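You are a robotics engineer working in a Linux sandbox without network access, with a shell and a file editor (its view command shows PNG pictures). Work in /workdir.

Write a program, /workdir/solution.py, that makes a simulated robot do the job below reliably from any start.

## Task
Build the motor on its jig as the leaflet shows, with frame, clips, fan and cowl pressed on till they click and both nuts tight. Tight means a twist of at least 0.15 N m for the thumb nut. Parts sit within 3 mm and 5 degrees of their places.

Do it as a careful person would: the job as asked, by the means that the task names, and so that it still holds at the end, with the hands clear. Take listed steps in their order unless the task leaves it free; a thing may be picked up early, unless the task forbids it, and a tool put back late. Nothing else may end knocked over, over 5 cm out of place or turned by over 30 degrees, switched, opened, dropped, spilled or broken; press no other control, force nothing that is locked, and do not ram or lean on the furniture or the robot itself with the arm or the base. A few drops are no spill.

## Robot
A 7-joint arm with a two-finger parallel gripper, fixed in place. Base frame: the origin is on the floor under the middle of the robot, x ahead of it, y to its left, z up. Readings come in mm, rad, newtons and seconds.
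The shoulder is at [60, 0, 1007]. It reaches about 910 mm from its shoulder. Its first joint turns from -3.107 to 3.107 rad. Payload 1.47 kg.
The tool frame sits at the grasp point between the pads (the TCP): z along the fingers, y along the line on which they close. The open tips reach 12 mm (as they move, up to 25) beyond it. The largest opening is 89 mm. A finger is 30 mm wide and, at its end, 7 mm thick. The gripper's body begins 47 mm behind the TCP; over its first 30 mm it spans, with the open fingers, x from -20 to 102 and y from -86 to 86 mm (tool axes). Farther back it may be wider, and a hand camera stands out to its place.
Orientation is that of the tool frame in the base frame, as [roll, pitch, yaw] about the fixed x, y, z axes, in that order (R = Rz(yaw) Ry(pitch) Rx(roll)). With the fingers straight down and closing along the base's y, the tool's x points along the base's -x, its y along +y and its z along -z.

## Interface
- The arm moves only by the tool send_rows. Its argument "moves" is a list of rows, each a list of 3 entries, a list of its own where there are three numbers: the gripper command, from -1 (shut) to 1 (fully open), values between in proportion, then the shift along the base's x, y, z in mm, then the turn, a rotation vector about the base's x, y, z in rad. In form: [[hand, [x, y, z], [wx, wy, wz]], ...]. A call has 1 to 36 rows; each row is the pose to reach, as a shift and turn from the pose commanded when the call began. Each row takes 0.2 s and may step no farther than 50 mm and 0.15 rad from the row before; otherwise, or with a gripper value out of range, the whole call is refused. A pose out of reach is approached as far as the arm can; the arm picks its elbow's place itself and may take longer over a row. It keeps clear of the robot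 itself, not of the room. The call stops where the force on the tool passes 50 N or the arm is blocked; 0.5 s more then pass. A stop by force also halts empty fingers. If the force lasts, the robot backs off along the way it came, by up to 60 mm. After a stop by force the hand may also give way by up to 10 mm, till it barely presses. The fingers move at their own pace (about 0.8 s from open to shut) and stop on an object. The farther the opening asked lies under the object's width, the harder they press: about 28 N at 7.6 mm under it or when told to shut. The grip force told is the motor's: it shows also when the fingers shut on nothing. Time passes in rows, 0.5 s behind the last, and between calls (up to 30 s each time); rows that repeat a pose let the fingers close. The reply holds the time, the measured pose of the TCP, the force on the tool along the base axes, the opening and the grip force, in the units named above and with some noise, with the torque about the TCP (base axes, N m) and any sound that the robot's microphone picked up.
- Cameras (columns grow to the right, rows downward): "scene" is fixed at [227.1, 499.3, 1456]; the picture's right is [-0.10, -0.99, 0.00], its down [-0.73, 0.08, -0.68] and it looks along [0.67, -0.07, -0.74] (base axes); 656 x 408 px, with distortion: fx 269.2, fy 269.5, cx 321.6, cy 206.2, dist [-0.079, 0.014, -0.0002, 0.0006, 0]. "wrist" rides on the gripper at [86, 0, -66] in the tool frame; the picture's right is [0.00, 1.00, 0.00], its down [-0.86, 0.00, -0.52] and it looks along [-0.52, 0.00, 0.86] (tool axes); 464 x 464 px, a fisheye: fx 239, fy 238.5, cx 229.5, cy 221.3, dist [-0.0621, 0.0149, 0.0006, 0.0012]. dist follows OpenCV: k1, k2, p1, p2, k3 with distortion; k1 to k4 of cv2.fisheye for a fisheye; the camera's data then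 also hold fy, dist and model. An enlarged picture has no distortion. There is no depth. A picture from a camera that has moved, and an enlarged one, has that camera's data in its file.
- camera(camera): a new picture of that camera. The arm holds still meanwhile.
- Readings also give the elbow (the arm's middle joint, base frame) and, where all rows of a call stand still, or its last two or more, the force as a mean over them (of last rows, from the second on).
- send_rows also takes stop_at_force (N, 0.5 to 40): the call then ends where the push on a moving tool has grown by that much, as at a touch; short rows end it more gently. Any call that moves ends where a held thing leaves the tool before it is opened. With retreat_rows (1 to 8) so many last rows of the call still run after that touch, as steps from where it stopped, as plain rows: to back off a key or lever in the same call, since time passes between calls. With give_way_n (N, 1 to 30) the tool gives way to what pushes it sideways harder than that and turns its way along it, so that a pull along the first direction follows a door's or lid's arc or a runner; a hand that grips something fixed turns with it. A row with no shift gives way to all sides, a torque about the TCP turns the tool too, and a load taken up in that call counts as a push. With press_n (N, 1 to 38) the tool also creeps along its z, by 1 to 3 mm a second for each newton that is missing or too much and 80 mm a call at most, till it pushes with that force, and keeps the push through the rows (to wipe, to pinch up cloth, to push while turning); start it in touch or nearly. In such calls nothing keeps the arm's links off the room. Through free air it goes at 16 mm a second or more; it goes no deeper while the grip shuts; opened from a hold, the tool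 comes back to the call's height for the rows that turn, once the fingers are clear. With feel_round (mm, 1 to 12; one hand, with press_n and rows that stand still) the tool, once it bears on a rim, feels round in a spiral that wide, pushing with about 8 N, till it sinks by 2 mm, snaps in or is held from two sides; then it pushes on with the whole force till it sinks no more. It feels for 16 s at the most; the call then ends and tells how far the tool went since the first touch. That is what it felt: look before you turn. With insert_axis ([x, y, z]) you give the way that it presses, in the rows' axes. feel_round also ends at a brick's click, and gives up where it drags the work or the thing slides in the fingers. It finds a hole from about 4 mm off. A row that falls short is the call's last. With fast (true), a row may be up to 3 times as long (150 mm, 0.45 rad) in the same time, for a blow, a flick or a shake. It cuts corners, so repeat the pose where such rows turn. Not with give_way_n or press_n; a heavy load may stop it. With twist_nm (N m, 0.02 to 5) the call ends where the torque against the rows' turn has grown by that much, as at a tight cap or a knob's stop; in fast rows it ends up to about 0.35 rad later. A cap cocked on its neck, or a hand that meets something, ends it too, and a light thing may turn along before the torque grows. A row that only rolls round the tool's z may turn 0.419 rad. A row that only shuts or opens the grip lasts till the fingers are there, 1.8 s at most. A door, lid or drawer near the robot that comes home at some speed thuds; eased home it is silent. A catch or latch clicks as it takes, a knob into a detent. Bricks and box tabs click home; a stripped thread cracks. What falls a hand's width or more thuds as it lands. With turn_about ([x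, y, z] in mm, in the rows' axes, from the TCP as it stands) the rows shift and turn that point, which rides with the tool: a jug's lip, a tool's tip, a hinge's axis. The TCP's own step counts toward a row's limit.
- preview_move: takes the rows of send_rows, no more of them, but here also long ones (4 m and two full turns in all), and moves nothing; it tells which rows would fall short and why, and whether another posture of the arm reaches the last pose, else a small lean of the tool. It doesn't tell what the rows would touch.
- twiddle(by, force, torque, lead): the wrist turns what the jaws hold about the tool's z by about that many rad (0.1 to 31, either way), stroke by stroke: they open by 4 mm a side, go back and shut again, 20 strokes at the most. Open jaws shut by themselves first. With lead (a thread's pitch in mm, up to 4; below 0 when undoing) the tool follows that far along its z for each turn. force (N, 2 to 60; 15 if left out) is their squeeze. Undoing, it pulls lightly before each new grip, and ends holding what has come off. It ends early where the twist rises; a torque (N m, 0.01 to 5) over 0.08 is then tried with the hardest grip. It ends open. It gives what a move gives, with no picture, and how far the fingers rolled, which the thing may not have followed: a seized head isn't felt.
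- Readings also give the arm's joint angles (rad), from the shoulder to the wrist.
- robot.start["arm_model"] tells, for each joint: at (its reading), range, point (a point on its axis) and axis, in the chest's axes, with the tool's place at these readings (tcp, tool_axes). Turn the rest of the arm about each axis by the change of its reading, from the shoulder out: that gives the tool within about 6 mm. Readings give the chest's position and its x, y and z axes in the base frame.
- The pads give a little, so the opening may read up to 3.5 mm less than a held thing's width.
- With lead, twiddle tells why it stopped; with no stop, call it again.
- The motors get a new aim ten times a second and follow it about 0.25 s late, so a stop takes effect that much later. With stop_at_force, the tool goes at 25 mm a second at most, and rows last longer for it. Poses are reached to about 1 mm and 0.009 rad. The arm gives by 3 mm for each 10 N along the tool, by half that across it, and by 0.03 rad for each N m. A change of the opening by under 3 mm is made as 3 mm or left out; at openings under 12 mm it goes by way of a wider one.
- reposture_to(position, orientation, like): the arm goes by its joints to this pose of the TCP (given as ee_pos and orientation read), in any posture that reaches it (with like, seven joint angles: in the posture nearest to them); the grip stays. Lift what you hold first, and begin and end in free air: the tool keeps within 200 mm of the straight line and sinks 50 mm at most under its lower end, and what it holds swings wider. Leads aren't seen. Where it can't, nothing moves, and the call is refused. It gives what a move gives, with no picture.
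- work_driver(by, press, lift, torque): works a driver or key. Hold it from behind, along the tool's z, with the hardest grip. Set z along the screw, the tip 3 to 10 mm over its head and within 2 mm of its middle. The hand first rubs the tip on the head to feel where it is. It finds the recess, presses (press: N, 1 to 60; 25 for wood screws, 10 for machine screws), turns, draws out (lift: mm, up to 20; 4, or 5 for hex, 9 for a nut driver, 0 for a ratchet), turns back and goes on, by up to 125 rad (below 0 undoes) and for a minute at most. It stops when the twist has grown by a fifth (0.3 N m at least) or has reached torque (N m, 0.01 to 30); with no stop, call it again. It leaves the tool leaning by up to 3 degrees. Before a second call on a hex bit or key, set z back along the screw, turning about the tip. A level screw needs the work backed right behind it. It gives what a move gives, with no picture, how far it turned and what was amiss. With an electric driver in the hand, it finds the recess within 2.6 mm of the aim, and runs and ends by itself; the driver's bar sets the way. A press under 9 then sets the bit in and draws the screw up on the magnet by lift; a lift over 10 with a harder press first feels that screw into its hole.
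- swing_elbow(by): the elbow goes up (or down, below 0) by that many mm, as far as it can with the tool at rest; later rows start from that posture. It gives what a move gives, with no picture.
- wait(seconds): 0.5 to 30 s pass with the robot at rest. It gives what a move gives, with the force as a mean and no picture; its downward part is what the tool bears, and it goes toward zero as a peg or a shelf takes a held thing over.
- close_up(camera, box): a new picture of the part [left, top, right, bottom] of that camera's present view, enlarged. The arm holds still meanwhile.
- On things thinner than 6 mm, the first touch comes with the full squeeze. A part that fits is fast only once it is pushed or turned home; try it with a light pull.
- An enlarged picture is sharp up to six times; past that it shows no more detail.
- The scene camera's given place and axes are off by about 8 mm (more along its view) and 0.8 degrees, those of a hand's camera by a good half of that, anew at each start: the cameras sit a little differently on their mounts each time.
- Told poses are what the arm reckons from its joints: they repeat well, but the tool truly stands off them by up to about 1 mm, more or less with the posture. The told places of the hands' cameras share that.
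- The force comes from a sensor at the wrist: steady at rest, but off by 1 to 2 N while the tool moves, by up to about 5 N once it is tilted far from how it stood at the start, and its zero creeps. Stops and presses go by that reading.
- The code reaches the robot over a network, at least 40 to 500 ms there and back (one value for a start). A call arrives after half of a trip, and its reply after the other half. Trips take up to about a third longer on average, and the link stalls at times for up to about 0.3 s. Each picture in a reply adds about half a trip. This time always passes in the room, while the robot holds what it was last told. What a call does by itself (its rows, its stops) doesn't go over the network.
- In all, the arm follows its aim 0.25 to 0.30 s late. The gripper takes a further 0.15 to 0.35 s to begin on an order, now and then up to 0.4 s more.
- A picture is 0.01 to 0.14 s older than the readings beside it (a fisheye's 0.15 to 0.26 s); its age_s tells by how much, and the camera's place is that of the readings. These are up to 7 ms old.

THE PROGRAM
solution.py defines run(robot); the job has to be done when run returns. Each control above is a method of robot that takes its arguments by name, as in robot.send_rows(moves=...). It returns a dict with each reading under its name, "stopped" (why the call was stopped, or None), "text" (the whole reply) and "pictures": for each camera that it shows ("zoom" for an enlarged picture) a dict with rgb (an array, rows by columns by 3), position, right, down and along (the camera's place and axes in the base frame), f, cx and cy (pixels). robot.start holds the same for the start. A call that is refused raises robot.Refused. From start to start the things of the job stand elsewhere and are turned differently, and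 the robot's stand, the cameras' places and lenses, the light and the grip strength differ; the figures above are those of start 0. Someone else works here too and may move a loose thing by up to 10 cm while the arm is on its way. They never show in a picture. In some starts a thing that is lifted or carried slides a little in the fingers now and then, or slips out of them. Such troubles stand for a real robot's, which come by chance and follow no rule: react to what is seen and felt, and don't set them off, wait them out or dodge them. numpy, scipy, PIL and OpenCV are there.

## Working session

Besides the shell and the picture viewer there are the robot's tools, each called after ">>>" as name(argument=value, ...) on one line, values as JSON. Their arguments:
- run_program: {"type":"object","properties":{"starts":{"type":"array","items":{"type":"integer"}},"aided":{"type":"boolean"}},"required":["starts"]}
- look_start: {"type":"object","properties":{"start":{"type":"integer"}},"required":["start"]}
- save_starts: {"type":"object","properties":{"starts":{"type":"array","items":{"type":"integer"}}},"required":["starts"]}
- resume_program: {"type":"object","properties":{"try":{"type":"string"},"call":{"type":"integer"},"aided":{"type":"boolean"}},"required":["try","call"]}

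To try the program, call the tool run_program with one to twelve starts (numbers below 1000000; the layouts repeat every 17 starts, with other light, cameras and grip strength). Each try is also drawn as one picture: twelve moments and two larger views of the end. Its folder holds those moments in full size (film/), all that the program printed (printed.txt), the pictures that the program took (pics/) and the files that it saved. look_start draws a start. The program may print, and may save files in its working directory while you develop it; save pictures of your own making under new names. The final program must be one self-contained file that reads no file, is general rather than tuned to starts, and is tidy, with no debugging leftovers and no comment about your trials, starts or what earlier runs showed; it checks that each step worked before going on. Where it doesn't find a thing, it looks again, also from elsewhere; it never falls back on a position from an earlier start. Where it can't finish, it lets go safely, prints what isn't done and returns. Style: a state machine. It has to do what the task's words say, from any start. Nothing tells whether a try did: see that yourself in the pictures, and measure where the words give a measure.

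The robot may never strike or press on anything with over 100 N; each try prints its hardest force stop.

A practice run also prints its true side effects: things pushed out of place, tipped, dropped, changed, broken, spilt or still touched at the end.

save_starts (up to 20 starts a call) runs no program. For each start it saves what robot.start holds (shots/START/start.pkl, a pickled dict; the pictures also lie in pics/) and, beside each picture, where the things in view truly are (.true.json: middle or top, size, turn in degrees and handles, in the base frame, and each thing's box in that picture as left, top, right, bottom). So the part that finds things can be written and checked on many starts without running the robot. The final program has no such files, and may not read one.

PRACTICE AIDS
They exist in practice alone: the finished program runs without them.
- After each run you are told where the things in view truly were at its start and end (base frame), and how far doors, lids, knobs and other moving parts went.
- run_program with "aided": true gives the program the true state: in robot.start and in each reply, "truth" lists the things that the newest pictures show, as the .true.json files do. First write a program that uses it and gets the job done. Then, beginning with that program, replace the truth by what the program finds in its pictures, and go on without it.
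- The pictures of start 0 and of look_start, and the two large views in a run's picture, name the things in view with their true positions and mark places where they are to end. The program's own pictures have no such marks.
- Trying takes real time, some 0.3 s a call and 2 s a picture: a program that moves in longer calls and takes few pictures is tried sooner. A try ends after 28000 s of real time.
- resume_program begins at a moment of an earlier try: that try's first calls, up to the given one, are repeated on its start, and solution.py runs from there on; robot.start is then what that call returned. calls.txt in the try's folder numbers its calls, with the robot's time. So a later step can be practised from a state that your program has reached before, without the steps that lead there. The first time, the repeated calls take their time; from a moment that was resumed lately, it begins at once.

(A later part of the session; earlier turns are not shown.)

```bash
cd /workdir; cat src/d_hand.py src/e_steps.py
```

```text
# ----------------------------------------------------------------------------------------- motion

WIDEST = 89.0
SPARE_REACH = 8.0


def bearing_of(position):
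    """The direction of a position from the shoulder."""
    return np.arctan2(position[1], position[0] - 60)


def wrist_turn(tool):
    """About how far the wrist is turned from its middle, where the camera faces away from the shoulder."""
    return wrap(yaw_of(tool) - bearing_of(tool[:3, 3]))


def path(start, end, stride, swing):
    """Poses from start to end in a straight line; the wrist turns the way that keeps it off its stops."""
    first = bearing_of(start[:3, 3]) + wrist_turn(start)
    turn = bearing_of(end[:3, 3]) + wrist_turn(end) - first
    level = pose(yaw=-first) @ start
    lean = turn_of(pose(yaw=-first - turn) @ end @ inverse(level))
    line = end[:3, 3] - start[:3, 3]
    count = int(np.ceil(max(np.linalg.norm(line) / stride, (abs(turn) + np.linalg.norm(lean)) / swing, 1e-6)))
    poses = []
    for share in np.arange(1, count + 1) / count:
        step = pose(yaw=first + share * turn, lean=share * lean) @ level
        step[:3, 3] = start[:3, 3] + share * line
        poses.append(step)
    return poses


class Hand:
    """The tool: where it is told to be (aim), where it is (pose), what it feels, hears and sees."""

    def __init__(self, robot):
        self.robot, self.command, self.sounds, self.fell_short = robot, 1.0, [], False
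        self.read(robot.start)
        self.aim = self.pose.copy()
        self.lens = robot.start["pictures"]["wrist"]
        self.on_tool = inverse(self.pose) @ View(self.lens, self.pose, self.width).told
        self.mount, self.bias = np.eye(4), np.zeros(3)
        model = robot.start["arm_model"]
        joints = np.array(model["point"])
        self.shoulder = joints[1] + robot.start["chest position"]
        self.arm_length = np.linalg.norm(joints[3] - joints[1]) + np.linalg.norm(joints[5] - joints[3])
        wrist = (np.array(model["tcp"]) - joints[5]) @ np.array(model["tool_axes"]).T
        self.hand_length, self.wrist_offset = wrist[2], np.linalg.norm(wrist[:2])

    def read(self, reply):
        self.reply = reply
        self.pose = pose(reply["ee_pos"], lean=Rotation.from_euler("xyz", reply["orientation"]).as_rotvec())
        self.force = np.array(reply["wrist_force"])
        self.width = reply["opening"]
        self.fell_short |= "out of reach" in reply["text"]
        self.sounds += [line for line in reply["text"].splitlines() if line.startswith("heard")]
        return reply

    @property
    def position(self):
        return self.pose[:3, 3]

    @property
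    def tangled(self):
        """Whether the arm has strayed far from its usual posture."""
        _, _, upper_roll, _, lower_roll, wrist_bend, _ = self.reply["joint angles"]
        return (self.fell_short or abs(upper_roll) > 0.8 or abs(lower_roll) > 1.4 or wrist_bend < 0.1
                or tilt_of(self.pose) < 125 * DEG)

    def rows(self, poses):
        return [[self.command, (step[:3, 3] - self.aim[:3, 3]).tolist(), turn_of(step @ inverse(self.aim)).tolist()]
                for step in poses]

    def run(self, poses, **limits):
        """Sends poses as rows. True if the arm ran through them all."""
        while poses:
            count = 1
            while count < min(len(poses), 36) and np.linalg.norm(turn_of(poses[count] @ inverse(self.aim))) < 2.8:
                count += 1
            batch, poses = poses[:count], poses[count:]
            reply = self.read(self.robot.send_rows(moves=self.rows(batch), **limits))
            self.aim = batch[-1].copy()
            if reply["stopped"] or "out of reach" in reply["text"]:
                self.aim = self.pose.copy()
                return False
        astray = inverse(self.aim) @ self.pose
        if np.linalg.norm(astray[:3, 3]) > 2.5 or np.linalg.norm(turn_of(astray)) > 0.02:
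            self.aim = self.pose.copy()
        return True

    def move(self, *targets, width=None, stride=45.0, swing=0.14, rest=0, **limits):
        """Goes through the targets in straight lines and rests for some rows. True if it got there."""
        if width is not None:
            self.command = float(np.clip(2 * width / WIDEST - 1, -1, 1))
        poses = [self.aim]
        for target in targets:
            poses += path(poses[-1], target, stride, swing)
        return self.run(poses[1:] + [poses[-1]] * rest, **limits)

    def grip(self, width):
        self.move(width=width, rest=2)

    def settle(self, target, tolerance=0.5):
        """Brings the measured pose onto the target by aiming off."""
        for _ in range(3):
            miss = target @ inverse(self.pose)
            error = (target[:3, 3] - self.position) * [1, 1, 0]
            if np.linalg.norm(error) < tolerance and np.linalg.norm(turn_of(miss)) < 0.007:
                return
            aim = pose(self.aim[:3, 3] + 0.6 * error, lean=0.6 * turn_of(miss)) @ pose(lean=turn_of(self.aim))
            self.move(shift(z=3) @ aim, aim, rest=3)

    def spare_reach(self, tool):
        """How much the arm is short of full stretch with the tool there."""
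        line = carry(tool, (0, 0, -self.hand_length)) - self.shoulder
        along = line @ tool[:3, 2]
        return self.arm_length - np.hypot(along, np.linalg.norm(line - along * tool[:3, 2]) - self.wrist_offset)

    def drawn_in(self, tool):
        """The pose, drawn towards the robot as far as the arm needs it."""
        while self.spare_reach(tool) < SPARE_REACH:
            tool = shift(*-2 * heading(bearing_of(tool[:3, 3]))) @ tool
        return tool

    def straighten(self, target):
        """Goes to the target with the elbow up and the wrist off its stops."""
        bearing = bearing_of(target[:3, 3])
        self.read(self.robot.reposture_to(
            position=target[:3, 3].tolist(), orientation=Rotation.from_matrix(target[:3, :3]).as_euler("xyz").tolist(),
            like=[bearing, 0.0, 0.0, 1.8, 0.0, 1.3, -wrist_turn(target)]))
        self.aim, self.fell_short = self.pose.copy() if self.reply["stopped"] else target.copy(), False

    def eye_at(self, position, yaw, tilt=0.0):
        """The tool's pose that puts the camera at a position."""
        tool = tool_pose((0, 0, 0), yaw, tilt)
        return shift(*(position - carry(tool, self.on_tool[:3, 3]))) @ tool

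    def learn_mount(self, sightings, frame):
        """Finds the camera's true place on the hand from traced edges of one thing, and returns that thing's pose."""
        views = [view for view, _, _ in sightings]
        terms = np.vstack([np.c_[view.reading[:3, :3], np.eye(3)[:, :2]] for view in views])
        offsets = np.concatenate([view.told[:3, 3] - view.reading[:3, 3] for view in views])
        solved = np.linalg.lstsq(terms, offsets, rcond=None)[0]
        self.on_tool[:3, 3], self.bias = solved[:3], np.r_[solved[3:], 0]
        turn = pose(lean=turn_of(self.on_tool))

        def unpack(x):
            return inverse(turn) @ pose((x[0], x[1], 0), lean=x[2:5] / 200) @ turn, frame @ pose(x[5:8], x[8] / 100)

        def errors(x):
            mount, place = unpack(x)
            return np.concatenate([view.correct(mount, self.bias).misfit(place, edges, trace)
                                   for view, edges, trace in sightings])

        rough = least_squares(errors, np.zeros(9), loss="soft_l1").x
        self.mount, place = unpack(least_squares(errors, rough, loss="cauchy", f_scale=0.5).x)
        return place

    def slide_mount(self, rise):
        """Corrects the camera's place along the hand, given that things are higher by rise than it showed."""
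        turn = pose(lean=turn_of(self.on_tool))
        self.mount = inverse(turn) @ shift(z=-rise) @ turn @ self.mount

    def seen(self, picture):
        view = View(picture, self.pose.copy(), self.width).correct(self.mount, self.bias)
        view.reading = self.pose.copy()
        view.tool[:3, 3] = view.told[:3, 3] - self.bias - self.pose[:3, :3] @ self.on_tool[:3, 3]
        return view

    def look_wide(self):
        return self.seen(self.robot.camera(camera="wrist")["pictures"]["wrist"])

    def look(self, points, margin=0.0):
        """A close-up that takes in the points, with a margin around them."""
        local = carry(inverse(self.pose @ self.on_tool @ self.mount), np.atleast_2d(points))
        pixels = lens(self.lens, local)
        extra = margin * self.lens["f"] / np.linalg.norm(local, axis=1, keepdims=True)
        low, high = (pixels - extra).min(0), (pixels + extra).max(0)
        size = np.array(self.lens["rgb"].shape[1::-1])
        half = np.clip((high - low).max() / 2, size.min() / 12, size.min() / 3)
        middle = np.clip((low + high) / 2, half, size - half)
        corners = [int(round(value)) for value in (*(middle - half), *(middle + half))]
        return self.seen(self.robot.close_up(camera="wrist", box=corners)["pictures"]["zoom"])


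# ------------------------------------------------------------------------------------- the leaflet

@dataclass
class Step:
    """A part, its seat in the jig's frame, and how it is handled. Heights on the part count from its foot."""
    shape: Shape
    seat: np.ndarray
    span: float             # its width between the pads
    tips: float             # the height of the finger tips on it
    entry: float            # how far above its seat it begins to go in
    guide: Shape            # the thing to aim by
    side: float = 0.0       # where the camera stands when it goes in: 0 on the studs' line, PI / 2 behind the jig
    grip: tuple = (0, 0)    # the middle of the pads in its own x and y
    swivel: float = 0.0     # how far the fingers may be turned from square to it
    short: float = 0.0      # how far above its seat the fingers have to let go
    pusher: float = 0.0     # the opening at which the finger tips bear on its top
    clicks: bool = False

    @property
    def near(self):
        """How far above its seat it may stop and still be surely in."""
        return self.short + max(4.0 if self.clicks else 2.0, (0.3 if self.shape is MAGNET else 0.12) * self.entry)

    def hold(self, turn, tilt):
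        """The tool's pose in the part's frame."""
        yaw = self.side - yaw_of(self.seat) + turn
        return tool_pose((*self.grip, self.tips + 3), yaw, tilt) @ shift(z=3 - tip_reach(self.span))


def both(make):
    return [make(pose()), make(pose(yaw=PI))]


STEPS = [
    Step(DRIVE_SHIELD, shift(), 58, 1, 10, JIG, pusher=30),
    Step(BEARING, shift(z=8), 26, 3, 6.5, DRIVE_SHIELD, short=4.3, pusher=10),
    Step(FRAME, shift(z=10), 58, 46, 14, DRIVE_SHIELD, pusher=46, clicks=True),
    *both(lambda turn: Step(MAGNET, turn @ shift(z=14), 13.2, 39, 56, FRAME, grip=(0, 17.8), short=18)),
    Step(ARMATURE, shift(z=-20), 20, 94, 90, FRAME),
    Step(BRUSH_PLATE, shift(z=70), 58, -1, 56, FRAME, swivel=20 * DEG, pusher=36),
    *both(lambda turn: Step(BRUSH, turn @ shift(0, 18, 76), 10, 7, 14, BRUSH_PLATE, PI / 2, (0, 8.5))),
    *both(lambda turn: Step(CLIP, turn @ shift(0, 20.5, 76), 19, 4, 14, BRUSH_PLATE, PI / 2, (0, 3), clicks=True)),
    *both(lambda turn: Step(SLEEVE, turn @ shift(STUD, 0, 76), 15, 3, 44, BRUSH_PLATE, pusher=9)),
    Step(BEARING, shift(z=96), 26, 1, 30, ARMATURE, PI / 2, pusher=14),
    Step(FAN_SHIELD, shift(z=96), 58, 1, 30, BRUSH_PLATE, pusher=30),
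    *both(lambda turn: Step(NUT, turn @ shift(STUD, 0, 108), 23, 2, 12, FAN_SHIELD, short=6)),
    Step(FAN, shift(z=110), 45, 4, 16, ARMATURE, pusher=11, clicks=True),
    Step(COWL, shift(z=108), 57.6, 3, 18, FAN_SHIELD, pusher=44, clicks=True)]


# ---------------------------------------------------------------------------- ways to take a part

LEAST_BITE = 3.2        # how far the pads have to reach down a part's side


@dataclass
class Grasp:
    """A way to take a part: its pose counted as the hold needs it, the tool's pose in its frame, the pads' span.

    With a rest, the part is only set down again, turned like that, and falls by drop as the fingers open.
    """
    cost: float
    pose: np.ndarray
    hold: np.ndarray
    span: float
    rest: np.ndarray = None
    drop: float = 0.0
    play: float = 12.0      # how much wider than the span the fingers come down

    @property
    def tool(self):
        return self.pose @ self.hold


def fitting_grasps(step, part, floor, jig, reachable):
    """The holds with which the part can go straight onto the motor. The fingers stay above floor."""
    twins = np.arange(0, 2 * PI, part.shape.period or 15 * DEG)
    turns = {0.0, step.swivel, -step.swivel} | ({PI} if part.shape.period == 2 * PI else set())
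    for flip, twin, turn in product(part.shape.flips, twins, turns):
        frame = part.pose @ flip @ pose(yaw=twin)
        lowest = max(floor, frame[2, 3] + step.tips - 1) if step.short else floor
        for tilt in np.arange(0, 37, 2) * DEG if tilt_of(frame) < 32 * DEG else ():
            hold = step.hold(turn, tilt)
            if reachable(frame @ hold):
                shallower = max(lowest - underside(frame @ hold, step.span), 0)
                cost = tilt / DEG + shallower ** 2 + strain(jig @ step.seat @ hold)
                if shallower <= max(part.shape.face.top - step.tips - LEAST_BITE, 0):
                    yield Grasp(cost, frame, shift(z=shallower) @ hold, step.span)
                break


def strain(tool):
    """A cost for how far the wrist has to turn."""
    twist = abs(wrist_turn(tool))
    return 1.5 * twist + 100 * max(twist - 140 * DEG, 0)


def contact(points):
    """How the pads would meet points given in the frame of the finger tips: the middle, the span and the length."""
    x, y, z = points[(abs(points[:, 0]) < 15) & (points[:, 2] < 0)].T
    firm = (abs(x) < 14) & (z < -2.2)
    patches = [np.c_[x, y, z][firm & (side > side.max(initial=-99) - 0.2)] for side in (y, -y)]
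    if min(map(len, patches)) < 3:
        return None
    first, second = (patch.mean(0) for patch in patches)
    if np.linalg.norm((first - second)[::2]) > 2.5:
        return None
    return (first + second) / 2, np.ptp(y), min(np.linalg.norm(np.ptp(patch, axis=0)) for patch in patches)


def facings(frame, shape):
    """Turns, in a part's frame, whose y axis the pads may close along: across the part or, if it is short, along it."""
    round_here = shape is FRAME and tilt_of(frame) > PI / 4 or not shape.period
    across = [pose(yaw=side * PI / 2 + round_here * np.arctan2(frame[2, 1], frame[2, 0])) for side in range(4)]
    return across + [leaning(90, 0, 0), leaning(90, 0, 180)] * (shape.height < 60)


def turning_grasps(part, floor):
    """The holds from above with which the part, however it lies, can be set down again, upright if possible."""
    shape = part.shape
    for flip in shape.flips:
        frame = part.pose @ flip
        for facing, tilt in product(facings(frame, shape), np.arange(-120, 240, 5) * DEG):
            tips = frame @ shift(*shape.centre) @ facing @ tool_pose((0, 0, 0), 0, tilt)
            for hold, span, cost in pinches(frame, shape, tips, floor) if tips[2, 2] < -0.85 else ():
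                for quarters in (-1, 0, 1, 2):
                    slant, rest = tilt - quarters * PI / 2, leaning(y=90 * quarters) @ inverse(facing)
                    if -31 * DEG < slant < 81 * DEG:
                        drop = max(carry(rest, shape.cloud)[:, 2].min() - underside(rest @ hold, span), 0)
                        tips_over = slant > PI / 4 and (facing[2, 2] > 0.5 or shape is MAGNET)
                        detour = 0 if tilt_of(rest) < PI / 4 else 25 if tips_over else 60
                        effort = detour + 1.5 * drop + 0.3 * drop ** 2 + 0.05 * abs(slant) / DEG
                        yield Grasp(cost + effort, frame, hold, span, rest, drop)


def pinches(frame, shape, tips, floor):
    """Holds of a part with the finger tips turned as given, at each place along it: the hold, the span and a cost."""
    tips = shift(z=max(-8, floor - underside(tips @ shift(z=-tip_reach(20)), 20))) @ tips
    points, forward = carry(inverse(tips) @ frame, shape.skin), heading(yaw_of(tips))
    for along in np.arange(-36, 37, 2.0):
        found = contact(points - along * forward @ tips[:3, :3])
        if found is None or found[1] > WIDEST - 12:
            continue
        middle, span, length = found
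        pads = shift(*along * forward) @ tips @ shift(y=middle[1])
        tool = pads @ shift(z=-tip_reach(span))
        hold = inverse(frame) @ shift(z=max(floor - underside(tool, span), 0)) @ tool
        lever = np.linalg.norm(carry(pads, middle * [1, 0, 1]) - carry(frame, shape.centre))
        if clearance(hold, span + 10, shape.cloud) > 1.5:
            yield hold, span, 30 + max(12 - length, 0) + lever * len(shape.skin) / 6000 / length
```

```bash
cd /workdir; sed -n 1,345p src/f_job.py
```

```text
# ---------------------------------------------------------------------------------- state machine

JIG_HEIGHT = 34.0       # of its boss over the bench
BACK_AREA = np.array([[(x, y, -JIG_HEIGHT) for y in range(176, 280, 4)] for x in range(-240, 251, 10)], float)
OUTLOOKS = np.array([(x, y * turn - 30, -JIG_HEIGHT) for x, turn in ((345, 1), (115, -1), (-115, 1), (-345, -1))
                     for y in (-120, 0, 120)])
WORK_AREA = np.array([(x, y, -JIG_HEIGHT) for x in range(-380, 381, 20) for y in range(-120, 131, 20)])
NUT_TORQUE = 0.22       # N m
CRAMPED = 200           # the cost of a grasp above which the part is better pushed to where there is room
MOST_SETBACKS = 16      # in one step


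class Job:
    """Each state is a method that returns the next state."""

    def __init__(self, robot):
        self.hand = Hand(robot)
        self.jig = self.palette = None
        self.loose, self.built, self.holders = [], [], []
        self.leaflet = None                         # points on it
        self.first_sights = []                      # for each outlook, the bench's plan before any part was moved
        self.first_places = []                      # the parts as they stood then
        self.part = self.last_seen = None           # the part in work, and the place to look for it
        self.grasp = self.held = None               # how it is taken, and its pose in the tool's frame
        self.goal = None                            # the part's seat as measured
        self.push = None                            # the tool's first and last pose for pushing it out of a corner
        self.misses = []                            # the tool's poses at which the fingers failed to get it
        self.presses = self.setbacks = 0
        self.trouble = ""

    @property
    def step(self):
        return STEPS[len(self.built)]

    @property
    def bench(self):
        return self.jig.pose[2, 3] - JIG_HEIGHT

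    @property
    def motor(self):
        return [self.jig, *self.built]

    @property
    def top(self):
        """The height of the motor's top so far."""
        return max(thing.pose[2, 3] + thing.shape.height for thing in self.motor)

    def unwind(self):
        """Lifts the hand high, draws it in and brings the arm back to its usual posture."""
        hand, bearing = self.hand, bearing_of(self.hand.position)
        home = tool_pose([60, 0, self.bench + 360] + 430 * heading(bearing), bearing)
        high = hand.drawn_in(shift(z=max(self.bench + 230 - hand.aim[2, 3], 0)) @ hand.aim)
        hand.move(high, shift(*(home - high)[:3, 3]) @ high, stride=30)
        hand.straighten(home)

    def travel(self, target, **how):
        """Goes up, across over everything in the way, and down to the target."""
        hand = self.hand
        for _ in range(2):
            if hand.tangled:
                self.unwind()
            top = max(hand.aim[2, 3], target[2, 3], self.bench + 215)
            ways = [hand.drawn_in(shift(z=top - end[2, 3]) @ end) for end in (hand.aim, target)]
            if hand.move(*ways, target, **how):
                return
            if not hand.fell_short:
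                break
        raise Trouble("the arm was held up on its way")

    def obstacles(self, but=None):
        """Points on everything that stands on the bench."""
        clouds = [thing.cloud for thing in self.motor + self.loose + self.holders if thing is not but]
        return np.vstack(clouds + [self.leaflet])

    def place_leaflet(self, plans):
        """Takes the leaflet as a wall that leans back from where the plans cease to show bare bench behind the jig."""
        bare = np.zeros(BACK_AREA.shape[:2], bool)
        for plan in plans:
            bare |= plan.bare(carry(self.jig.pose, BACK_AREA))
        depths = minimum_filter1d(np.maximum(np.cumprod(bare, axis=1).sum(1) - 2, 0), 3)
        feet = BACK_AREA[np.arange(len(depths)), depths]
        self.leaflet = carry(self.jig.pose, np.vstack([feet + [0, 0.25 * z, z] for z in range(0, 300, 10)]))

    def ferry(self, *targets, doubt=0.0):
        """Carries the part gently through the targets, and no higher than the things on the way call for.

        It may hang out of its known place in the fingers by as much as doubt.
        """
        hand, shape, points = self.hand, self.step.shape, self.obstacles()
        cloud = carry(self.held, shape.cloud)

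        def lowest(tool):
            tool = shift(z=self.bench + 25 - min(carry(tool, cloud)[:, 2].min(), underside(tool, hand.width))) @ tool
            near, load = points[np.linalg.norm(points[:, :2] - tool[:2, 3], axis=1) < 320], carry(tool, cloud)
            beneath = near[cKDTree(load[:, :2]).query(near[:, :2], distance_upper_bound=14 + doubt)[0] < np.inf]
            tool = shift(z=max(beneath[:, 2].max(initial=0) + 8 - load[:, 2].min(), 0)) @ tool
            while clearance(tool, hand.width, near) < 6:
                tool = shift(z=6) @ tool
            return tool[2, 3] + doubt

        poses = [hand.aim]
        for target in targets:
            poses += path(poses[-1], target, 16, 0.1)
        heights = maximum_filter1d([lowest(tool) for tool in poses], 3)
        ways = [hand.drawn_in(shift(z=height - tool[2, 3]) @ tool) for tool, height in zip(poses, heights)]
        if not hand.move(*ways, targets[-1], stride=20, rest=4):
            raise Trouble(f"the {shape.name} was lost or held up on the way")

    # ------------------------------------------------------------------------- getting its bearings

    def find_jig(self):
        """Looks around ahead of the robot for the jig, at any height that a bench may have."""
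        hand = self.hand
        high = max(hand.position[2], 1080.0)
        hand.move(shift(z=high - hand.position[2]) @ hand.aim, width=WIDEST)
        for bearing in np.array([25, 0, 50, -25, -50]) * DEG:
            hand.straighten(tool_pose([60, 0, high] + 430 * heading(bearing), bearing))
            hand.move(rest=2)
            view = hand.look_wide()
            guesses = []
            for drop in 250 * 1.05 ** np.arange(17):
                plan = Plan(view, pose(view.eye - [0, 0, drop]), drop, 3.0)
                guesses += plan.search(JIG, 25, yaws_of(JIG, 3.0), count=2)
            guesses.sort(key=lambda guess: -guess.score)
            fits = [fit([view], guess, (5, 5, 15, 0.003, 0.003, 0.2), reach=4) for guess in guesses[:6]]
            for guess in sorted(fits, key=lambda guess: -guess.score)[:2]:
                if guess.score > 0.5:
                    eye = guess.pose[:3, 3] + [0, 0, 300]
                    hand.move(hand.eye_at(eye, bearing_of(eye)), rest=2)
                    self.jig = self.jig_in(hand.look(guess.pose[:3, 3], 130), guess, 25)
                    if self.jig.score > 0.6:
                        if self.jig.pose[:3, 1] @ heading(bearing_of(eye)) < 0:
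                            self.jig.pose = self.jig.pose @ pose(yaw=PI)
                        return self.calibrate
        raise Trouble("the jig is nowhere to be seen")

    @staticmethod
    def jig_in(view, guess, doubt):
        """The jig as one view shows it, within doubt of the guess."""
        near = seek(view, guess, (doubt, doubt, doubt, 0, 0, 0.15 * doubt * DEG), step=doubt / 10)
        return fit([view], near, (5, 5, 8, 0.01, 0.01, 0.1), reach=3)

    def calibrate(self):
        """Views the jig from all round to learn how the camera sits on the hand and how it renders colours."""
        hand, centre = self.hand, self.jig.pose[:3, 3]
        sightings = []
        for turn, slant, distance in ((110, 25, 240), (40, 40, 230), (-30, 10, 250), (-110, 35, 230), (-60, 42, 200),
                                      (10, 20, 200)):
            yaw = bearing_of(centre) + turn * DEG
            eye = centre + distance * (np.sin(slant * DEG) * heading(yaw) + [0, 0, np.cos(slant * DEG)])
            self.travel(hand.eye_at(eye, yaw), rest=4)
            view = hand.look(carry(self.jig.pose, JIG.rims[:, :3]), 8)
            jig = self.jig_in(view, self.jig, 14)
            if jig.score > 0.5:
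                edges = view.edges_of(jig)
                sightings.append((view, edges, view.trace(jig.pose, edges, 2.5)))
        if len(sightings) < 4:
            raise Trouble("the jig does not show clearly enough to calibrate the camera")
        self.jig.pose = hand.learn_mount(sightings, upright(self.jig.pose))

        def tint(spots):
            return np.median(np.vstack([view.tints(carry(self.jig.pose, spots), [self.jig]) for view, _, _ in sightings]), 0)

        self.palette = Palette(tint(JIG.spots(-25, -5)), tint(JIG.spots(8, 20) - [0, 0, 9]))
        return self.touch_jig

    def touch_jig(self):
        """Feels for the jig's height, which tells how far along the hand the camera sits."""
        hand, boss = self.hand, self.jig.pose[:3, 3]
        self.travel(tool_pose(boss + [0, 0, 45], yaw_of(self.jig.pose)), width=30)
        if hand.move(shift(z=-35) @ hand.aim, stride=3, stop_at_force=3):
            raise Trouble("the jig is not at the height where it was seen")
        rise = hand.position[2] - tip_reach(hand.width) - boss[2]
        hand.slide_mount(rise)
        self.jig.pose = shift(z=rise) @ self.jig.pose
        self.place_leaflet([])
        return self.survey

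    # ----------------------------------------------------------------------------- finding the parts

    def overlook(self, spot, height, margin, aside=0.0):
        """A view down on a spot and a margin round it, from a height over the bench."""
        hand, bearing, points = self.hand, bearing_of(spot), self.obstacles()
        eye, tilt = np.r_[spot[:2], self.bench + height] + 60 * heading(bearing) + aside * heading(bearing + PI / 2), 0.0
        while (hand.spare_reach(hand.eye_at(eye, bearing, tilt)) < 2 * SPARE_REACH
               or clearance(hand.eye_at(eye, bearing, tilt), WIDEST, points) < 15):
            eye, tilt = eye - 15 * heading(bearing), tilt + 3 * DEG
        self.travel(hand.eye_at(eye, bearing, tilt), width=WIDEST, rest=3)
        return hand.look(spot, margin)

    def survey(self):
        """Searches the whole bench for standing parts whose places are not known, each time from elsewhere."""
        missing = [step.shape for step in STEPS[len(self.built):]]
        for thing in self.loose:
            missing.remove(thing.shape)
        aside = 35 * bool(self.first_sights) * heading(2.4 * self.setbacks)
        finds, plans = [], []
        for spot in carry(self.jig.pose, OUTLOOKS) + aside:
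            view = self.overlook(spot, 370, 150)
            finds += candidates(view, spot, 200, self.palette, dict.fromkeys(missing))
            plans.append(Plan(view, pose(spot), 240, 1.5, self.palette))
        found = sort_out(finds, missing, self.motor + self.loose)
        self.loose += found
        self.holders += [Thing(HOLDERS[thing.shape], pose((*thing.pose[:2, 3], self.bench), yaw_of(self.jig.pose)))
                         for thing in found if thing.shape in STORED]
        if not self.first_sights:
            self.first_sights, self.first_places = plans, [replace(thing) for thing in found]
            self.last_seen = self.jig.middle
            self.place_leaflet(plans)
        return self.choose

    def search(self):
        """Looks for the part wherever the bench has changed, beginning near where it last was."""
        shape, tried = self.step.shape, []
        for first in sorted(self.first_sights, key=lambda plan: gap(plan.frame, pose(self.last_seen))):
            plan = Plan(self.overlook(first.frame[:3, 3], 370, 150), first.frame, 240, 1.5, self.palette)
            for spot in plan.newcomers(first, self.first_places, self.built + self.loose, self.holders, shape):
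                if all(np.linalg.norm(spot - other) > 0.4 * shape.size + 5 for other in tried):
                    tried.append(spot)
                    if self.examine(spot):
                        return self.choose
        self.setbacks += 2
        return self.survey

    def examine(self, spot):
        """Takes a close look at a spot from two sides. If the part is there, it is noted among the loose ones."""
        shape = self.step.shape
        views = [self.overlook(spot, 290, 1.3 * shape.size + 18, aside) for aside in (0, 110 * (-1) ** self.setbacks)]
        others = [thing for thing in self.motor + self.loose if gap(thing.pose, pose(spot)) < 220]
        thing = identify(views, shape, spot, others)
        painted = max(self.palette.share(view, thing, others) for view in views) > 0.15
        enough = 0.55 if shape in (BRUSH, SLEEVE) else 0.48 if shape.size < 20 else 0.38
        if (thing.score < enough or not (painted or shape is BEARING)
                or any(other.holds(thing.cloud, -1.0).mean() > 0.03 for other in others)
                or any(other.holds(thing.cloud, -2.0).mean() > 0.3 for other in self.holders)):
            return False
        thing.pose = min((thing.pose @ flip for flip in shape.flips), key=tilt_of)
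        if tilt_of(thing.pose) < 3 * DEG:
            thing.pose, thing.stray = upright(thing.pose), False
        if abs(thing.bottom - self.bench) < 2:
            thing.pose = shift(z=self.bench - thing.bottom) @ thing.pose
        self.loose.append(thing)
        return True

    # --------------------------------------------------------------------------------- taking a part

    def reachable(self, tool):
        return self.hand.spare_reach(tool) > SPARE_REACH

    def stored(self, part):
        return not part.stray and abs(part.bottom - self.bench - STORED.get(part.shape, -99)) < 2

    def plan_grasp(self, part):
        """The best way to take a part: for the motor if that can be done, or else to set it down in a better way."""
        stored = self.stored(part)
        floor, points = part.bottom - 9 * stored, self.obstacles(part)
        points = points[(points[:, 2] > floor + 1) & (np.linalg.norm((points - part.middle)[:, :2], axis=1) < 260)]
        points = points[~part.holds(points, 1.0)]

        def best_of(grasps, best):
            for grasp in sorted(grasps, key=lambda grasp: grasp.cost):
                if grasp.cost < best.cost and self.reachable(grasp.tool):
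                    room = clearance(grasp.tool, grasp.span + grasp.play, points)
                    if room < 1:
                        grasp.play /= 2
                        room = min(clearance(grasp.tool, grasp.span + grasp.play, points), 1)
                    if room < -2:
                        continue
                    grasp.cost += (strain(grasp.tool) + 2 * max(8 - room, 0) + 25 * max(-room, 0) + 40 * (1 - part.score)
                                   + 25 * sum(alike(grasp.tool, miss) for miss in self.misses) ** 2)
                    best = min(best, grasp, key=lambda grasp: grasp.cost)
            return best

        best = best_of(fitting_grasps(self.step, part, floor, self.jig.pose, self.reachable), Grasp(np.inf, None, None, 0))
        for rise in () if stored and best.hold is not None else (0, 5, 10, 15):
            if best.cost > 60 + 4 * rise:
                best = best_of(turning_grasps(part, floor + rise), best)
        return best

    def choose(self):
        """Picks the handiest of the loose parts that the step calls for."""
        plans = [(self.plan_grasp(thing), thing) for thing in self.loose if thing.shape is self.step.shape]
        if not plans or self.setbacks > MOST_SETBACKS:
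            raise Trouble(f"no {self.step.shape.name} is to be had")
        self.grasp, self.part = min(plans, key=lambda plan: plan[0].cost)
        self.last_seen = self.part.middle
        self.push = self.way_out() if self.grasp.cost > CRAMPED and not self.stored(self.part) else None
        if self.push:
            return self.nudge
        if self.grasp.hold is None:
            raise Trouble(f"the fingers cannot get at the {self.step.shape.name}")
        self.part.pose = self.grasp.pose
        return self.approach

    def way_out(self):
        """The tool's first and last pose for a push that gives the part the most room, if there is one."""
        part, cloud, points = self.part, self.part.cloud, thinned(self.obstacles(self.part), 3)
        points = points[np.linalg.norm((points - part.middle)[:, :2], axis=1) < 260]
        beside, rolls = cKDTree(points[:, :2]), abs(part.pose[2, 2]) < 0.5 and not part.shape.period

        def merit(yaw):
            way = heading(yaw)
            x, y, _ = carry(inverse(self.jig.pose), part.middle + 50 * way)
            jammed = max(part.holds(points - length * way, -0.5).sum() for length in range(5, 51, 5))
            return (min(beside.query((cloud + 50 * way)[:, :2])[0].min(), 40) - max(abs(x) - 380, -120 - y, 0)
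                    - 15 * rolls * (1 - abs(part.pose[:3, 2] @ way)) - 0.5 * jammed)

        for worth, yaw in sorted(((merit(yaw), yaw) for yaw in np.arange(0, 360, 15) * DEG), reverse=True):
            way, heights = heading(yaw), np.arange(self.bench + 2, cloud[:, 2].max() - 4, 4)
            ahead = cloud[abs((cloud - part.middle) @ heading(yaw + PI / 2)) < 19]
            behind = part.middle + (((ahead - part.middle) @ way).min() - 20) * way
            for height, tilt, quarters in product(heights if worth > -15 else (), (0, 30 * DEG), (1, 3, 0, 2)):
                start = tool_pose(behind, yaw + quarters * PI / 2, tilt) @ shift(z=-tip_reach(0))
                tools = [shift(*length * way[:2], height - underside(start, 0)) @ start for length in (0, 20, 40, 60)]
                if strain(start) < 10 and clearance(tools[0], 0, cloud) > 1 and all(
                        self.reachable(tool) and clearance(tool, 0, points) > 1 for tool in tools):
                    return tools[0], tools[-1]
        return None

    def nudge(self):
        """Pushes the part out of a corner with the shut fingers."""
        hand, (start, end) = self.hand, self.push
        back = shift(z=self.bench - self.part.cloud[:, 2].max() - 20)
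        self.travel(start @ back, width=0, rest=2)
        if hand.move(start, stride=5, stop_at_force=5):
            hand.move(end, stride=3, stop_at_force=12)
        hand.move(shift(*(start - end)[:3, 3] / 12) @ hand.aim, hand.aim @ back, stride=10)
        self.loose.remove(self.part)
        self.setbacks += 1
        return self.search

    @property
    def hover(self):
        """The tool's pose on the part, drawn back until the finger tips are clear of it."""
        hold = self.grasp.hold
        return hold @ shift(z=carry(inverse(hold), self.step.shape.cloud)[:, 2].min() - tip_reach(self.grasp.span) - 14)

    def approach(self):
        """Hovers over the part and measures it from there."""
        hand, part = self.hand, self.part
        self.travel(hand.drawn_in(part.pose @ self.hover), width=self.grasp.span + self.grasp.play, rest=4)
        for _ in range(2):
            seen = locate(hand.look(part.bounds, 8), part, 6)
            if seen.score < (0.4 if part.stray else max(0.7 - 0.02 * self.setbacks, 0.55)):
                raise Trouble(f"the {part.shape.name} is not where it was")
```

```bash
cd /workdir; sed -n 346,700p src/f_job.py
```

```text
            moved, part.pose = gap(seen.pose, part.pose), seen.pose if part.stray else upright(seen.pose)
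            hand.settle(part.pose @ self.hover, 0.8)
            if moved < 3:
                break
        return self.pick

    def pick(self):
        """Goes down on the part, grips it and lifts it."""
        hand, part, grasp = self.hand, self.part, self.grasp
        grasp.pose = part.pose
        self.misses.append(grasp.tool)
        hand.move(shift(*(grasp.tool[:3, 3] - hand.position)) @ hand.aim, stride=5, rest=2, stop_at_force=6)
        if np.linalg.norm(hand.position - grasp.tool[:3, 3]) > 2.5:
            raise Trouble(f"the fingers met something on their way to the {part.shape.name}")
        hand.grip(0)
        if abs(hand.width - grasp.span) > (1.5 + 0.1 * self.setbacks if grasp.rest is None else 4):
            raise Trouble(f"the fingers did not close on the {part.shape.name}")
        self.held = shift(y=-(inverse(hand.pose) @ grasp.tool)[1, 3]) @ inverse(hand.pose) @ part.pose
        self.loose.remove(part)
        if grasp.rest is None:
            self.misses.pop()
        if not hand.move(shift(z=45 if part.shape is ARMATURE else 15) @ hand.aim, stride=8):
            raise Trouble(f"the {part.shape.name} did not come up with the fingers")
        return self.bring if grasp.rest is None else self.set_down

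    def free_place(self):
        """A pose on the bench for the held part in its new rest, where the hand has room now and to take it again.

        The armature can only be stood up in its stand.
        """
        hand, shape, grasp, points = self.hand, self.step.shape, self.grasp, thinned(self.obstacles(), 6)
        lying = shift(*-carry(grasp.rest, shape.centre)[:2], -carry(grasp.rest, shape.cloud)[:, 2].min()) @ grasp.rest
        stands, steep = tilt_of(grasp.rest) < PI / 4, tilt_of(grasp.rest @ grasp.hold) < 135 * DEG
        spots = carry(self.jig.pose, WORK_AREA)
        if shape is ARMATURE and stands:
            spots = np.array([carry(thing.pose, (0, 0, STORED[shape]))
                              for thing in self.holders if thing.shape is HOLDERS[shape]])
        room = cKDTree(points[:, :2]).query(spots[:, :2])[0] - shape.radius
        costs = (np.maximum(70 - room, 0) + 0.1 * abs(np.linalg.norm(spots - hand.shoulder, axis=1) - 600)
                 + 0.05 * np.linalg.norm(spots - hand.position, axis=1))
        if len(spots) > 1:
            near_edge = np.maximum(2 * shape.size - 140 - WORK_AREA[:, 1], 0)
            costs += 30 * np.maximum(10 - room, 0) + (not stands) * near_edge
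        best = np.inf, None
        for cost, spot in sorted(zip(costs, spots), key=lambda entry: entry[0]):
            for turn in [turn * DEG for turn in range(-135, 136, 15) if abs(turn) >= 60 or not steep]:
                place = pose(spot, bearing_of(spot) + turn) @ lying
                tool = shift(z=grasp.drop) @ place @ grasp.hold
                over_work_area = abs(carry(inverse(self.jig.pose) @ tool, (0, 0, -200))[0]) < 430
                if cost > best[0] or not self.reachable(tool) or not (over_work_area or shape is ARMATURE):
                    continue
                towards_top = np.arctan2(place[1, 2], place[0, 2]) if abs(place[2, 2]) < 0.7 else yaw_of(tool)
                again = tool_pose(spot + [0, 0, shape.size + 10], towards_top, -20 * DEG * (not stands))
                now, later = (clearance(each, grasp.span + 12, points) for each in (tool, again))
                total = (cost + max(35 - now, 0) + 5 * abs(turn - wrist_turn(hand.pose)) + strain(again)
                         + 2 * max(12 - later, 0) + 60 * (not self.reachable(again)))
                if now > 5 and total < best[0]:
                    best = total, place
        if best[1] is None:
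            raise Trouble(f"there is no room to set the {shape.name} down")
        return best[1]

    def set_down(self):
        """Turns the part to its new rest and sets it down, to take it anew."""
        hand, shape, grasp = self.hand, self.step.shape, self.grasp
        self.goal = self.free_place()
        depth = 42 if shape is ARMATURE else 0
        over = shift(z=grasp.drop + depth + 12) @ self.goal @ inverse(self.held)
        self.ferry(tool_pose(over[:3, 3], yaw_of(over)), over)
        self.measure_held()
        start = shift(z=grasp.drop + depth + 6) @ self.goal @ inverse(self.held)
        hand.move(start, stride=10, rest=3)
        hand.settle(start, 0.8)
        hand.move(shift(z=grasp.drop - 1.5 - self.above_goal) @ hand.aim, stride=2 + depth / 20, rest=1, stop_at_force=4)
        if self.holding and self.above_goal > grasp.drop + 10:
            hand.move(rest=2, press_n=10, feel_round=5, insert_axis=[0, 0, -1])
        if not self.holding or self.above_goal > grasp.drop + 10:
            raise Trouble(f"the {shape.name} could not be set down")
        self.let_go()
        self.setbacks += 1
        self.last_seen = np.r_[carry(self.goal, shape.centre)[:2], self.bench]
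        if tilt_of(self.goal) > PI / 4:
            return self.choose if self.examine(self.last_seen) else self.search
        self.loose.append(Thing(shape, self.goal))
        return self.choose

    def let_go(self):
        """Opens the fingers and draws them back from the part."""
        hand, self.held = self.hand, None
        hand.grip(self.grasp.span + 10)
        hand.move(shift(z=2) @ hand.aim @ inverse(self.grasp.hold) @ self.hover, stride=8)

    # -------------------------------------------------------------------------------- fitting a part

    @property
    def held_thing(self):
        return Thing(self.step.shape, self.hand.pose @ self.held, stray=self.grasp.rest is not None)

    @property
    def above_goal(self):
        return self.held_thing.pose[2, 3] - self.goal[2, 3]

    @property
    def snapped(self):
        """Whether the part is one that clicks home and was heard to."""
        return self.step.clicks and any("snap" in sound or "click" in sound for sound in self.hand.sounds)

    def measure_held(self, slide=4.0, swing=6 * DEG):
        """Measures how the part sits in the fingers, where it may have slid and swung by so much."""
        view = self.hand.look(self.held_thing.bounds, 3 + slide)
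        pivot = view.tool @ shift(z=tip_reach(self.grasp.span) - 5)
        thing = self.held_thing.moved(view.tool @ self.held)
        slack = np.array([0.7, 0.4, 0.4, 0.007, 0.015, 0.02 if thing.shape.period or thing.stray else 1e-5])
        seen = fit([view], thing, slack, pivot=pivot)
        if seen.score < 0.75:
            slid = fit([view], seek(view, thing, (5, 0.8, slide, 0, swing, 0), pivot=pivot), 2 * slack, pivot=pivot)
            seen = slid if slid.score > seen.score + 0.18 else seen
        if seen.score < (0.3 if thing.stray else 0.45):
            raise Trouble(f"the {thing.shape.name} does not show in the fingers")
        self.held = inverse(view.tool) @ seen.pose

    def base_of(self, guide):
        """The jig's frame as a thing that sits on it tells."""
        if guide is self.jig:
            return guide.pose
        base = guide.pose @ inverse(STEPS[self.built.index(guide)].seat)
        return base if guide.shape.period else pose(base[:3, 3], yaw_of(self.jig.pose))

    def bring(self):
        """Carries the part to the jig, to where the camera sees both the part and its seat, and measures them."""
        hand, step = self.hand, self.step
        guide = next(thing for thing in self.motor if thing.shape is step.guide)
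        seat = self.base_of(guide) @ step.seat
        rise = max(step.entry + 14, self.top + 8 - seat[2, 3])
        aside = -45 * heading(yaw_of(seat @ inverse(self.held)))
        self.ferry(shift(*aside[:2], rise) @ seat @ inverse(self.held))
        self.measure_held()
        view = hand.look(guide.bounds, 4)
        screens = [thing for thing in self.motor if thing is not guide] + [self.held_thing]
        seen = locate(view, guide, 1.5, screens, turn=1.5 * DEG)
        if seen.score > 0.4:
            guide.pose = pose((view.reading - view.tool + seen.pose)[:3, 3], yaw_of(seen.pose))
        self.goal = self.base_of(guide) @ step.seat
        return self.insert

    def insert(self):
        """Lowers the part into its seat, feeling round for it if need be."""
        hand, step = self.hand, self.step
        start = shift(z=step.entry + 4) @ self.goal @ inverse(self.held)
        hand.sounds.clear()
        self.presses = 0
        if not hand.move(shift(z=hand.aim[2, 3] - start[2, 3]) @ start, start, stride=25, rest=3):
            raise Trouble(f"the {step.shape.name} did not get over its seat")
        hand.settle(start)
        hand.move(shift(z=step.short - 1.5 - self.above_goal) @ hand.aim, stride=4, rest=1, stop_at_force=5)
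        if self.holding and not self.snapped and self.above_goal > step.near:
            hand.move(rest=2, press_n=10, feel_round=3, insert_axis=[0, 0, -1])
        if self.holding and not self.snapped and step.clicks:
            hand.move(shift(z=-8 - self.above_goal) @ hand.aim, stride=1, rest=2, stop_at_force=15)
        if self.holding and not self.snapped and (self.above_goal > step.near or gap(self.held_thing.pose, self.goal) > 5):
            raise Trouble(f"the {step.shape.name} does not go in")
        return self.release

    def release(self):
        """Lets go and draws the fingers up."""
        hand, step = self.hand, self.step
        self.held = None
        hand.grip(self.grasp.span + 8)
        hand.move(shift(z=max(step.entry - step.short, step.shape.height - step.tips) + 12) @ hand.aim, stride=10)
        return self.press if step.clicks and not self.snapped else self.check

    def press(self):
        """Pushes the part home with the finger tips."""
        hand, step = self.hand, self.step
        self.presses += 1
        top = step.shape.height if step.shape is ARMATURE else step.shape.face.top
        x, y, z = carry(self.goal, (*step.grip, top))
        touch = tool_pose((x, y, z + tip_reach(step.pusher)), yaw_of(self.jig.pose) + step.side)
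        clear = shift(z=max(step.entry, self.top - z, step.shape.height - top) + 10) @ touch
        hand.move(shift(z=max(hand.aim[2, 3] - clear[2, 3], 0)) @ clear, clear, width=step.pusher, rest=3)
        hand.move(shift(z=-2) @ touch, stride=4, stop_at_force=4)
        for force in (24, 36) if step.clicks else (10,):
            if not self.snapped:
                hand.move(rest=10, press_n=force)
        hand.move(shift(z=clear[2, 3] - hand.aim[2, 3]) @ hand.aim, stride=10)
        return self.check

    def inspect(self, thing, yaw):
        """A thing on the jig as two close-ups show it, one aslant from yaw and one from straight above."""
        hand, top = self.hand, max(self.top, thing.pose[2, 3] + thing.shape.height)
        views = []
        for aside in (80, 0):
            eye = np.r_[thing.middle[:2], max(top + 105, thing.middle[2] + 130)] + aside * heading(yaw)
            tool = hand.eye_at(eye, yaw)
            hand.move(shift(z=max(tool[2, 3] - hand.aim[2, 3], 0)) @ hand.aim)
            hand.move(tool, width=WIDEST, rest=4)
            views.append(hand.look(thing.bounds, 8))
        turns = thing.shape.period > 0
        near = seek(views[1], thing, (2.4, 2.4, 0, 0, 0, 3 * DEG * turns), self.motor)
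        near = seek(views[0], near, (0, 0, 8, 0, 0, 0), self.motor)
        fits = [fit(views, start, (2, 2, 3, 0.02, 0.02, 0.05 * turns + 1e-5), self.motor) for start in (thing, near)]
        return max(fits, key=lambda seen: seen.score)

    def check(self):
        """Sees whether the part sits where it belongs, from another side if need be."""
        step, name = self.step, self.step.shape.name
        for side in (0, 90, 45):
            seen = self.inspect(Thing(step.shape, self.goal), yaw_of(self.jig.pose) + side * DEG)
            if seen.score > 0.5:
                break
        self.part, self.last_seen = seen, seen.middle
        if self.snapped:
            self.part = seen if seen.score > 0.5 else Thing(step.shape, self.goal)
            return self.count_in
        if seen.score < 0.35:
            self.examine(self.goal[:3, 3])
            raise Trouble(f"the {name} does not show in its seat")
        if step.shape is NUT:
            return self.fasten
        if seen.pose[2, 3] - self.goal[2, 3] < 2.5 and not step.clicks:
            return self.count_in
        if self.presses < 2:
            return self.press
        self.loose.append(seen.moved(upright(seen.pose)))
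        raise Trouble(f"the {name} does not go home")

    def fasten(self):
        """Grips the nut upright and runs it down its stud, stroke by stroke, until it is tight."""
        hand, step, nut = self.hand, self.step, self.part
        for _ in range(8):
            grip = tool_pose(nut.pose[:3, 3] + [0, 0, 6.5 + tip_reach(step.span)], yaw_of(self.jig.pose))
            hand.move(shift(z=max(hand.aim[2, 3] - grip[2, 3], 0)) @ grip, width=step.span + 12, rest=2)
            hand.move(grip, stride=15, rest=2)
            hand.settle(grip)
            reply = hand.read(hand.robot.twiddle(by=16, force=20, torque=NUT_TORQUE, lead=0.9))
            hand.aim = hand.pose.copy()
            hand.grip(step.span + 12)
            view = hand.look(nut.bounds, 8)
            seen = fit([view], seek(view, nut, (0.8, 0.8, 4, 0, 0, 0), step=0.4), (0.3, 0.3, 3, 0.01, 0.01, 1e-5))
            if seen.score < 0.5:
                raise Trouble("the nut does not show on its stud")
            nut.pose = upright(seen.pose)
            if "torque asked" in reply["text"] and nut.pose[2, 3] < self.goal[2, 3] + 1.8:
                hand.move(shift(z=30) @ hand.aim, stride=10)
                return self.count_in
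        raise Trouble("the nut does not get tight")

    def count_in(self):
        """Notes the part as fitted and goes on to the next step."""
        self.built.append(Thing(self.part.shape, pose((*self.part.pose[:2, 3], self.goal[2, 3]), yaw_of(self.part.pose))))
        self.part, self.misses, self.setbacks = None, [], 0
        return self.choose if len(self.built) < len(STEPS) else self.withdraw

    # ---------------------------------------------------------------------------- setbacks and ending

    @property
    def holding(self):
        return self.held is not None and self.hand.width > self.grasp.span - 6

    def advance(self, state):
        """Runs one state and returns the next."""
        try:
            return state()
        except (Trouble, self.hand.robot.Refused) as trouble:
            self.setbacks += 1
            self.trouble = str(trouble)
            self.hand.aim = self.hand.pose.copy()
            if state == self.withdraw or self.setbacks > MOST_SETBACKS + 2:
                return None if state == self.withdraw else self.withdraw
            if self.holding and (state == self.recover or self.setbacks % 3 == 0 or self.setbacks > MOST_SETBACKS):
                return self.put_down
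            if self.setbacks > MOST_SETBACKS:
                return self.withdraw
            return self.recover if self.first_sights else self.find_jig

    def recover(self):
        """Goes on with the part if the fingers still have it, or else looks for it."""
        hand = self.hand
        if self.held is not None:
            hand.grip(0)
            if hand.width > 4:
                slid, self.grasp.span = abs(hand.width - self.grasp.span) > 3, hand.width
                if slid and self.step.shape is not ARMATURE:
                    return self.put_down
                if hand.tangled:
                    self.unwind()
                self.measure_held(0.35 * self.step.shape.height + 2, 14 * DEG)
                return self.bring if self.grasp.rest is None else self.set_down
            self.last_seen, self.held = hand.position.copy(), None
        hand.grip(hand.width + 8)
        self.loose = [thing for thing in self.loose if thing is not self.part]
        return self.choose if self.accounted_for else self.search

    @property
    def accounted_for(self):
        """Whether the places of all loose parts of this step's kind are known."""
        shape = self.step.shape
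        return sum(thing.shape is shape for thing in self.loose) >= sum(s.shape is shape for s in STEPS[len(self.built):])

    def put_down(self):
        """Lowers what the fingers hold onto the nearest free spot, however it hangs in them, and lets go."""
        hand, size, points = self.hand, self.step.shape.size, thinned(self.obstacles(), 6)
        low = shift(z=self.bench + 1 - underside(hand.aim, hand.width)) @ hand.aim
        spots = np.vstack([hand.position, carry(self.jig.pose, WORK_AREA)])[:, :2]
        room = cKDTree(points[:, :2]).query(spots)[0]
        costs = 0.05 * np.linalg.norm(spots - spots[0], axis=1) + np.maximum(size + 15 - room, 0)
        places = (pose((*spot, low[2, 3]), bearing_of(spot) - bearing_of(spots[0])) @ pose(lean=turn_of(low))
                  for spot in spots[np.argsort(costs)])
        place = next((tool for tool in places if self.reachable(tool) and clearance(tool, hand.width + 10, points) > 3), low)
        if gap(place, low) > 1:
            self.ferry(shift(z=2 * size + 10) @ place, doubt=size)
        hand.move(place, stride=4, rest=1, stop_at_force=3)
        self.let_go()
        self.last_seen = hand.position.copy()
        return self.search if self.setbacks <= MOST_SETBACKS else self.withdraw

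    def withdraw(self):
        """Opens the fingers, lifts the hand clear and says what is left undone."""
        hand = self.hand
        undone = [step.shape.name for step in STEPS[len(self.built):]]
        print(f"Not done: {', '.join(undone)} ({self.trouble})." if undone else "The motor is built.")
        hand.grip(hand.width + 8)
        hand.move(shift(z=120) @ hand.aim if self.jig is None else
                  hand.drawn_in(shift(z=max(self.bench + 320 - hand.aim[2, 3], 0)) @ hand.aim), stride=25, rest=2)


def run(robot):
    job = Job(robot)
    state = job.find_jig
    while state:
        state = job.advance(state)
```

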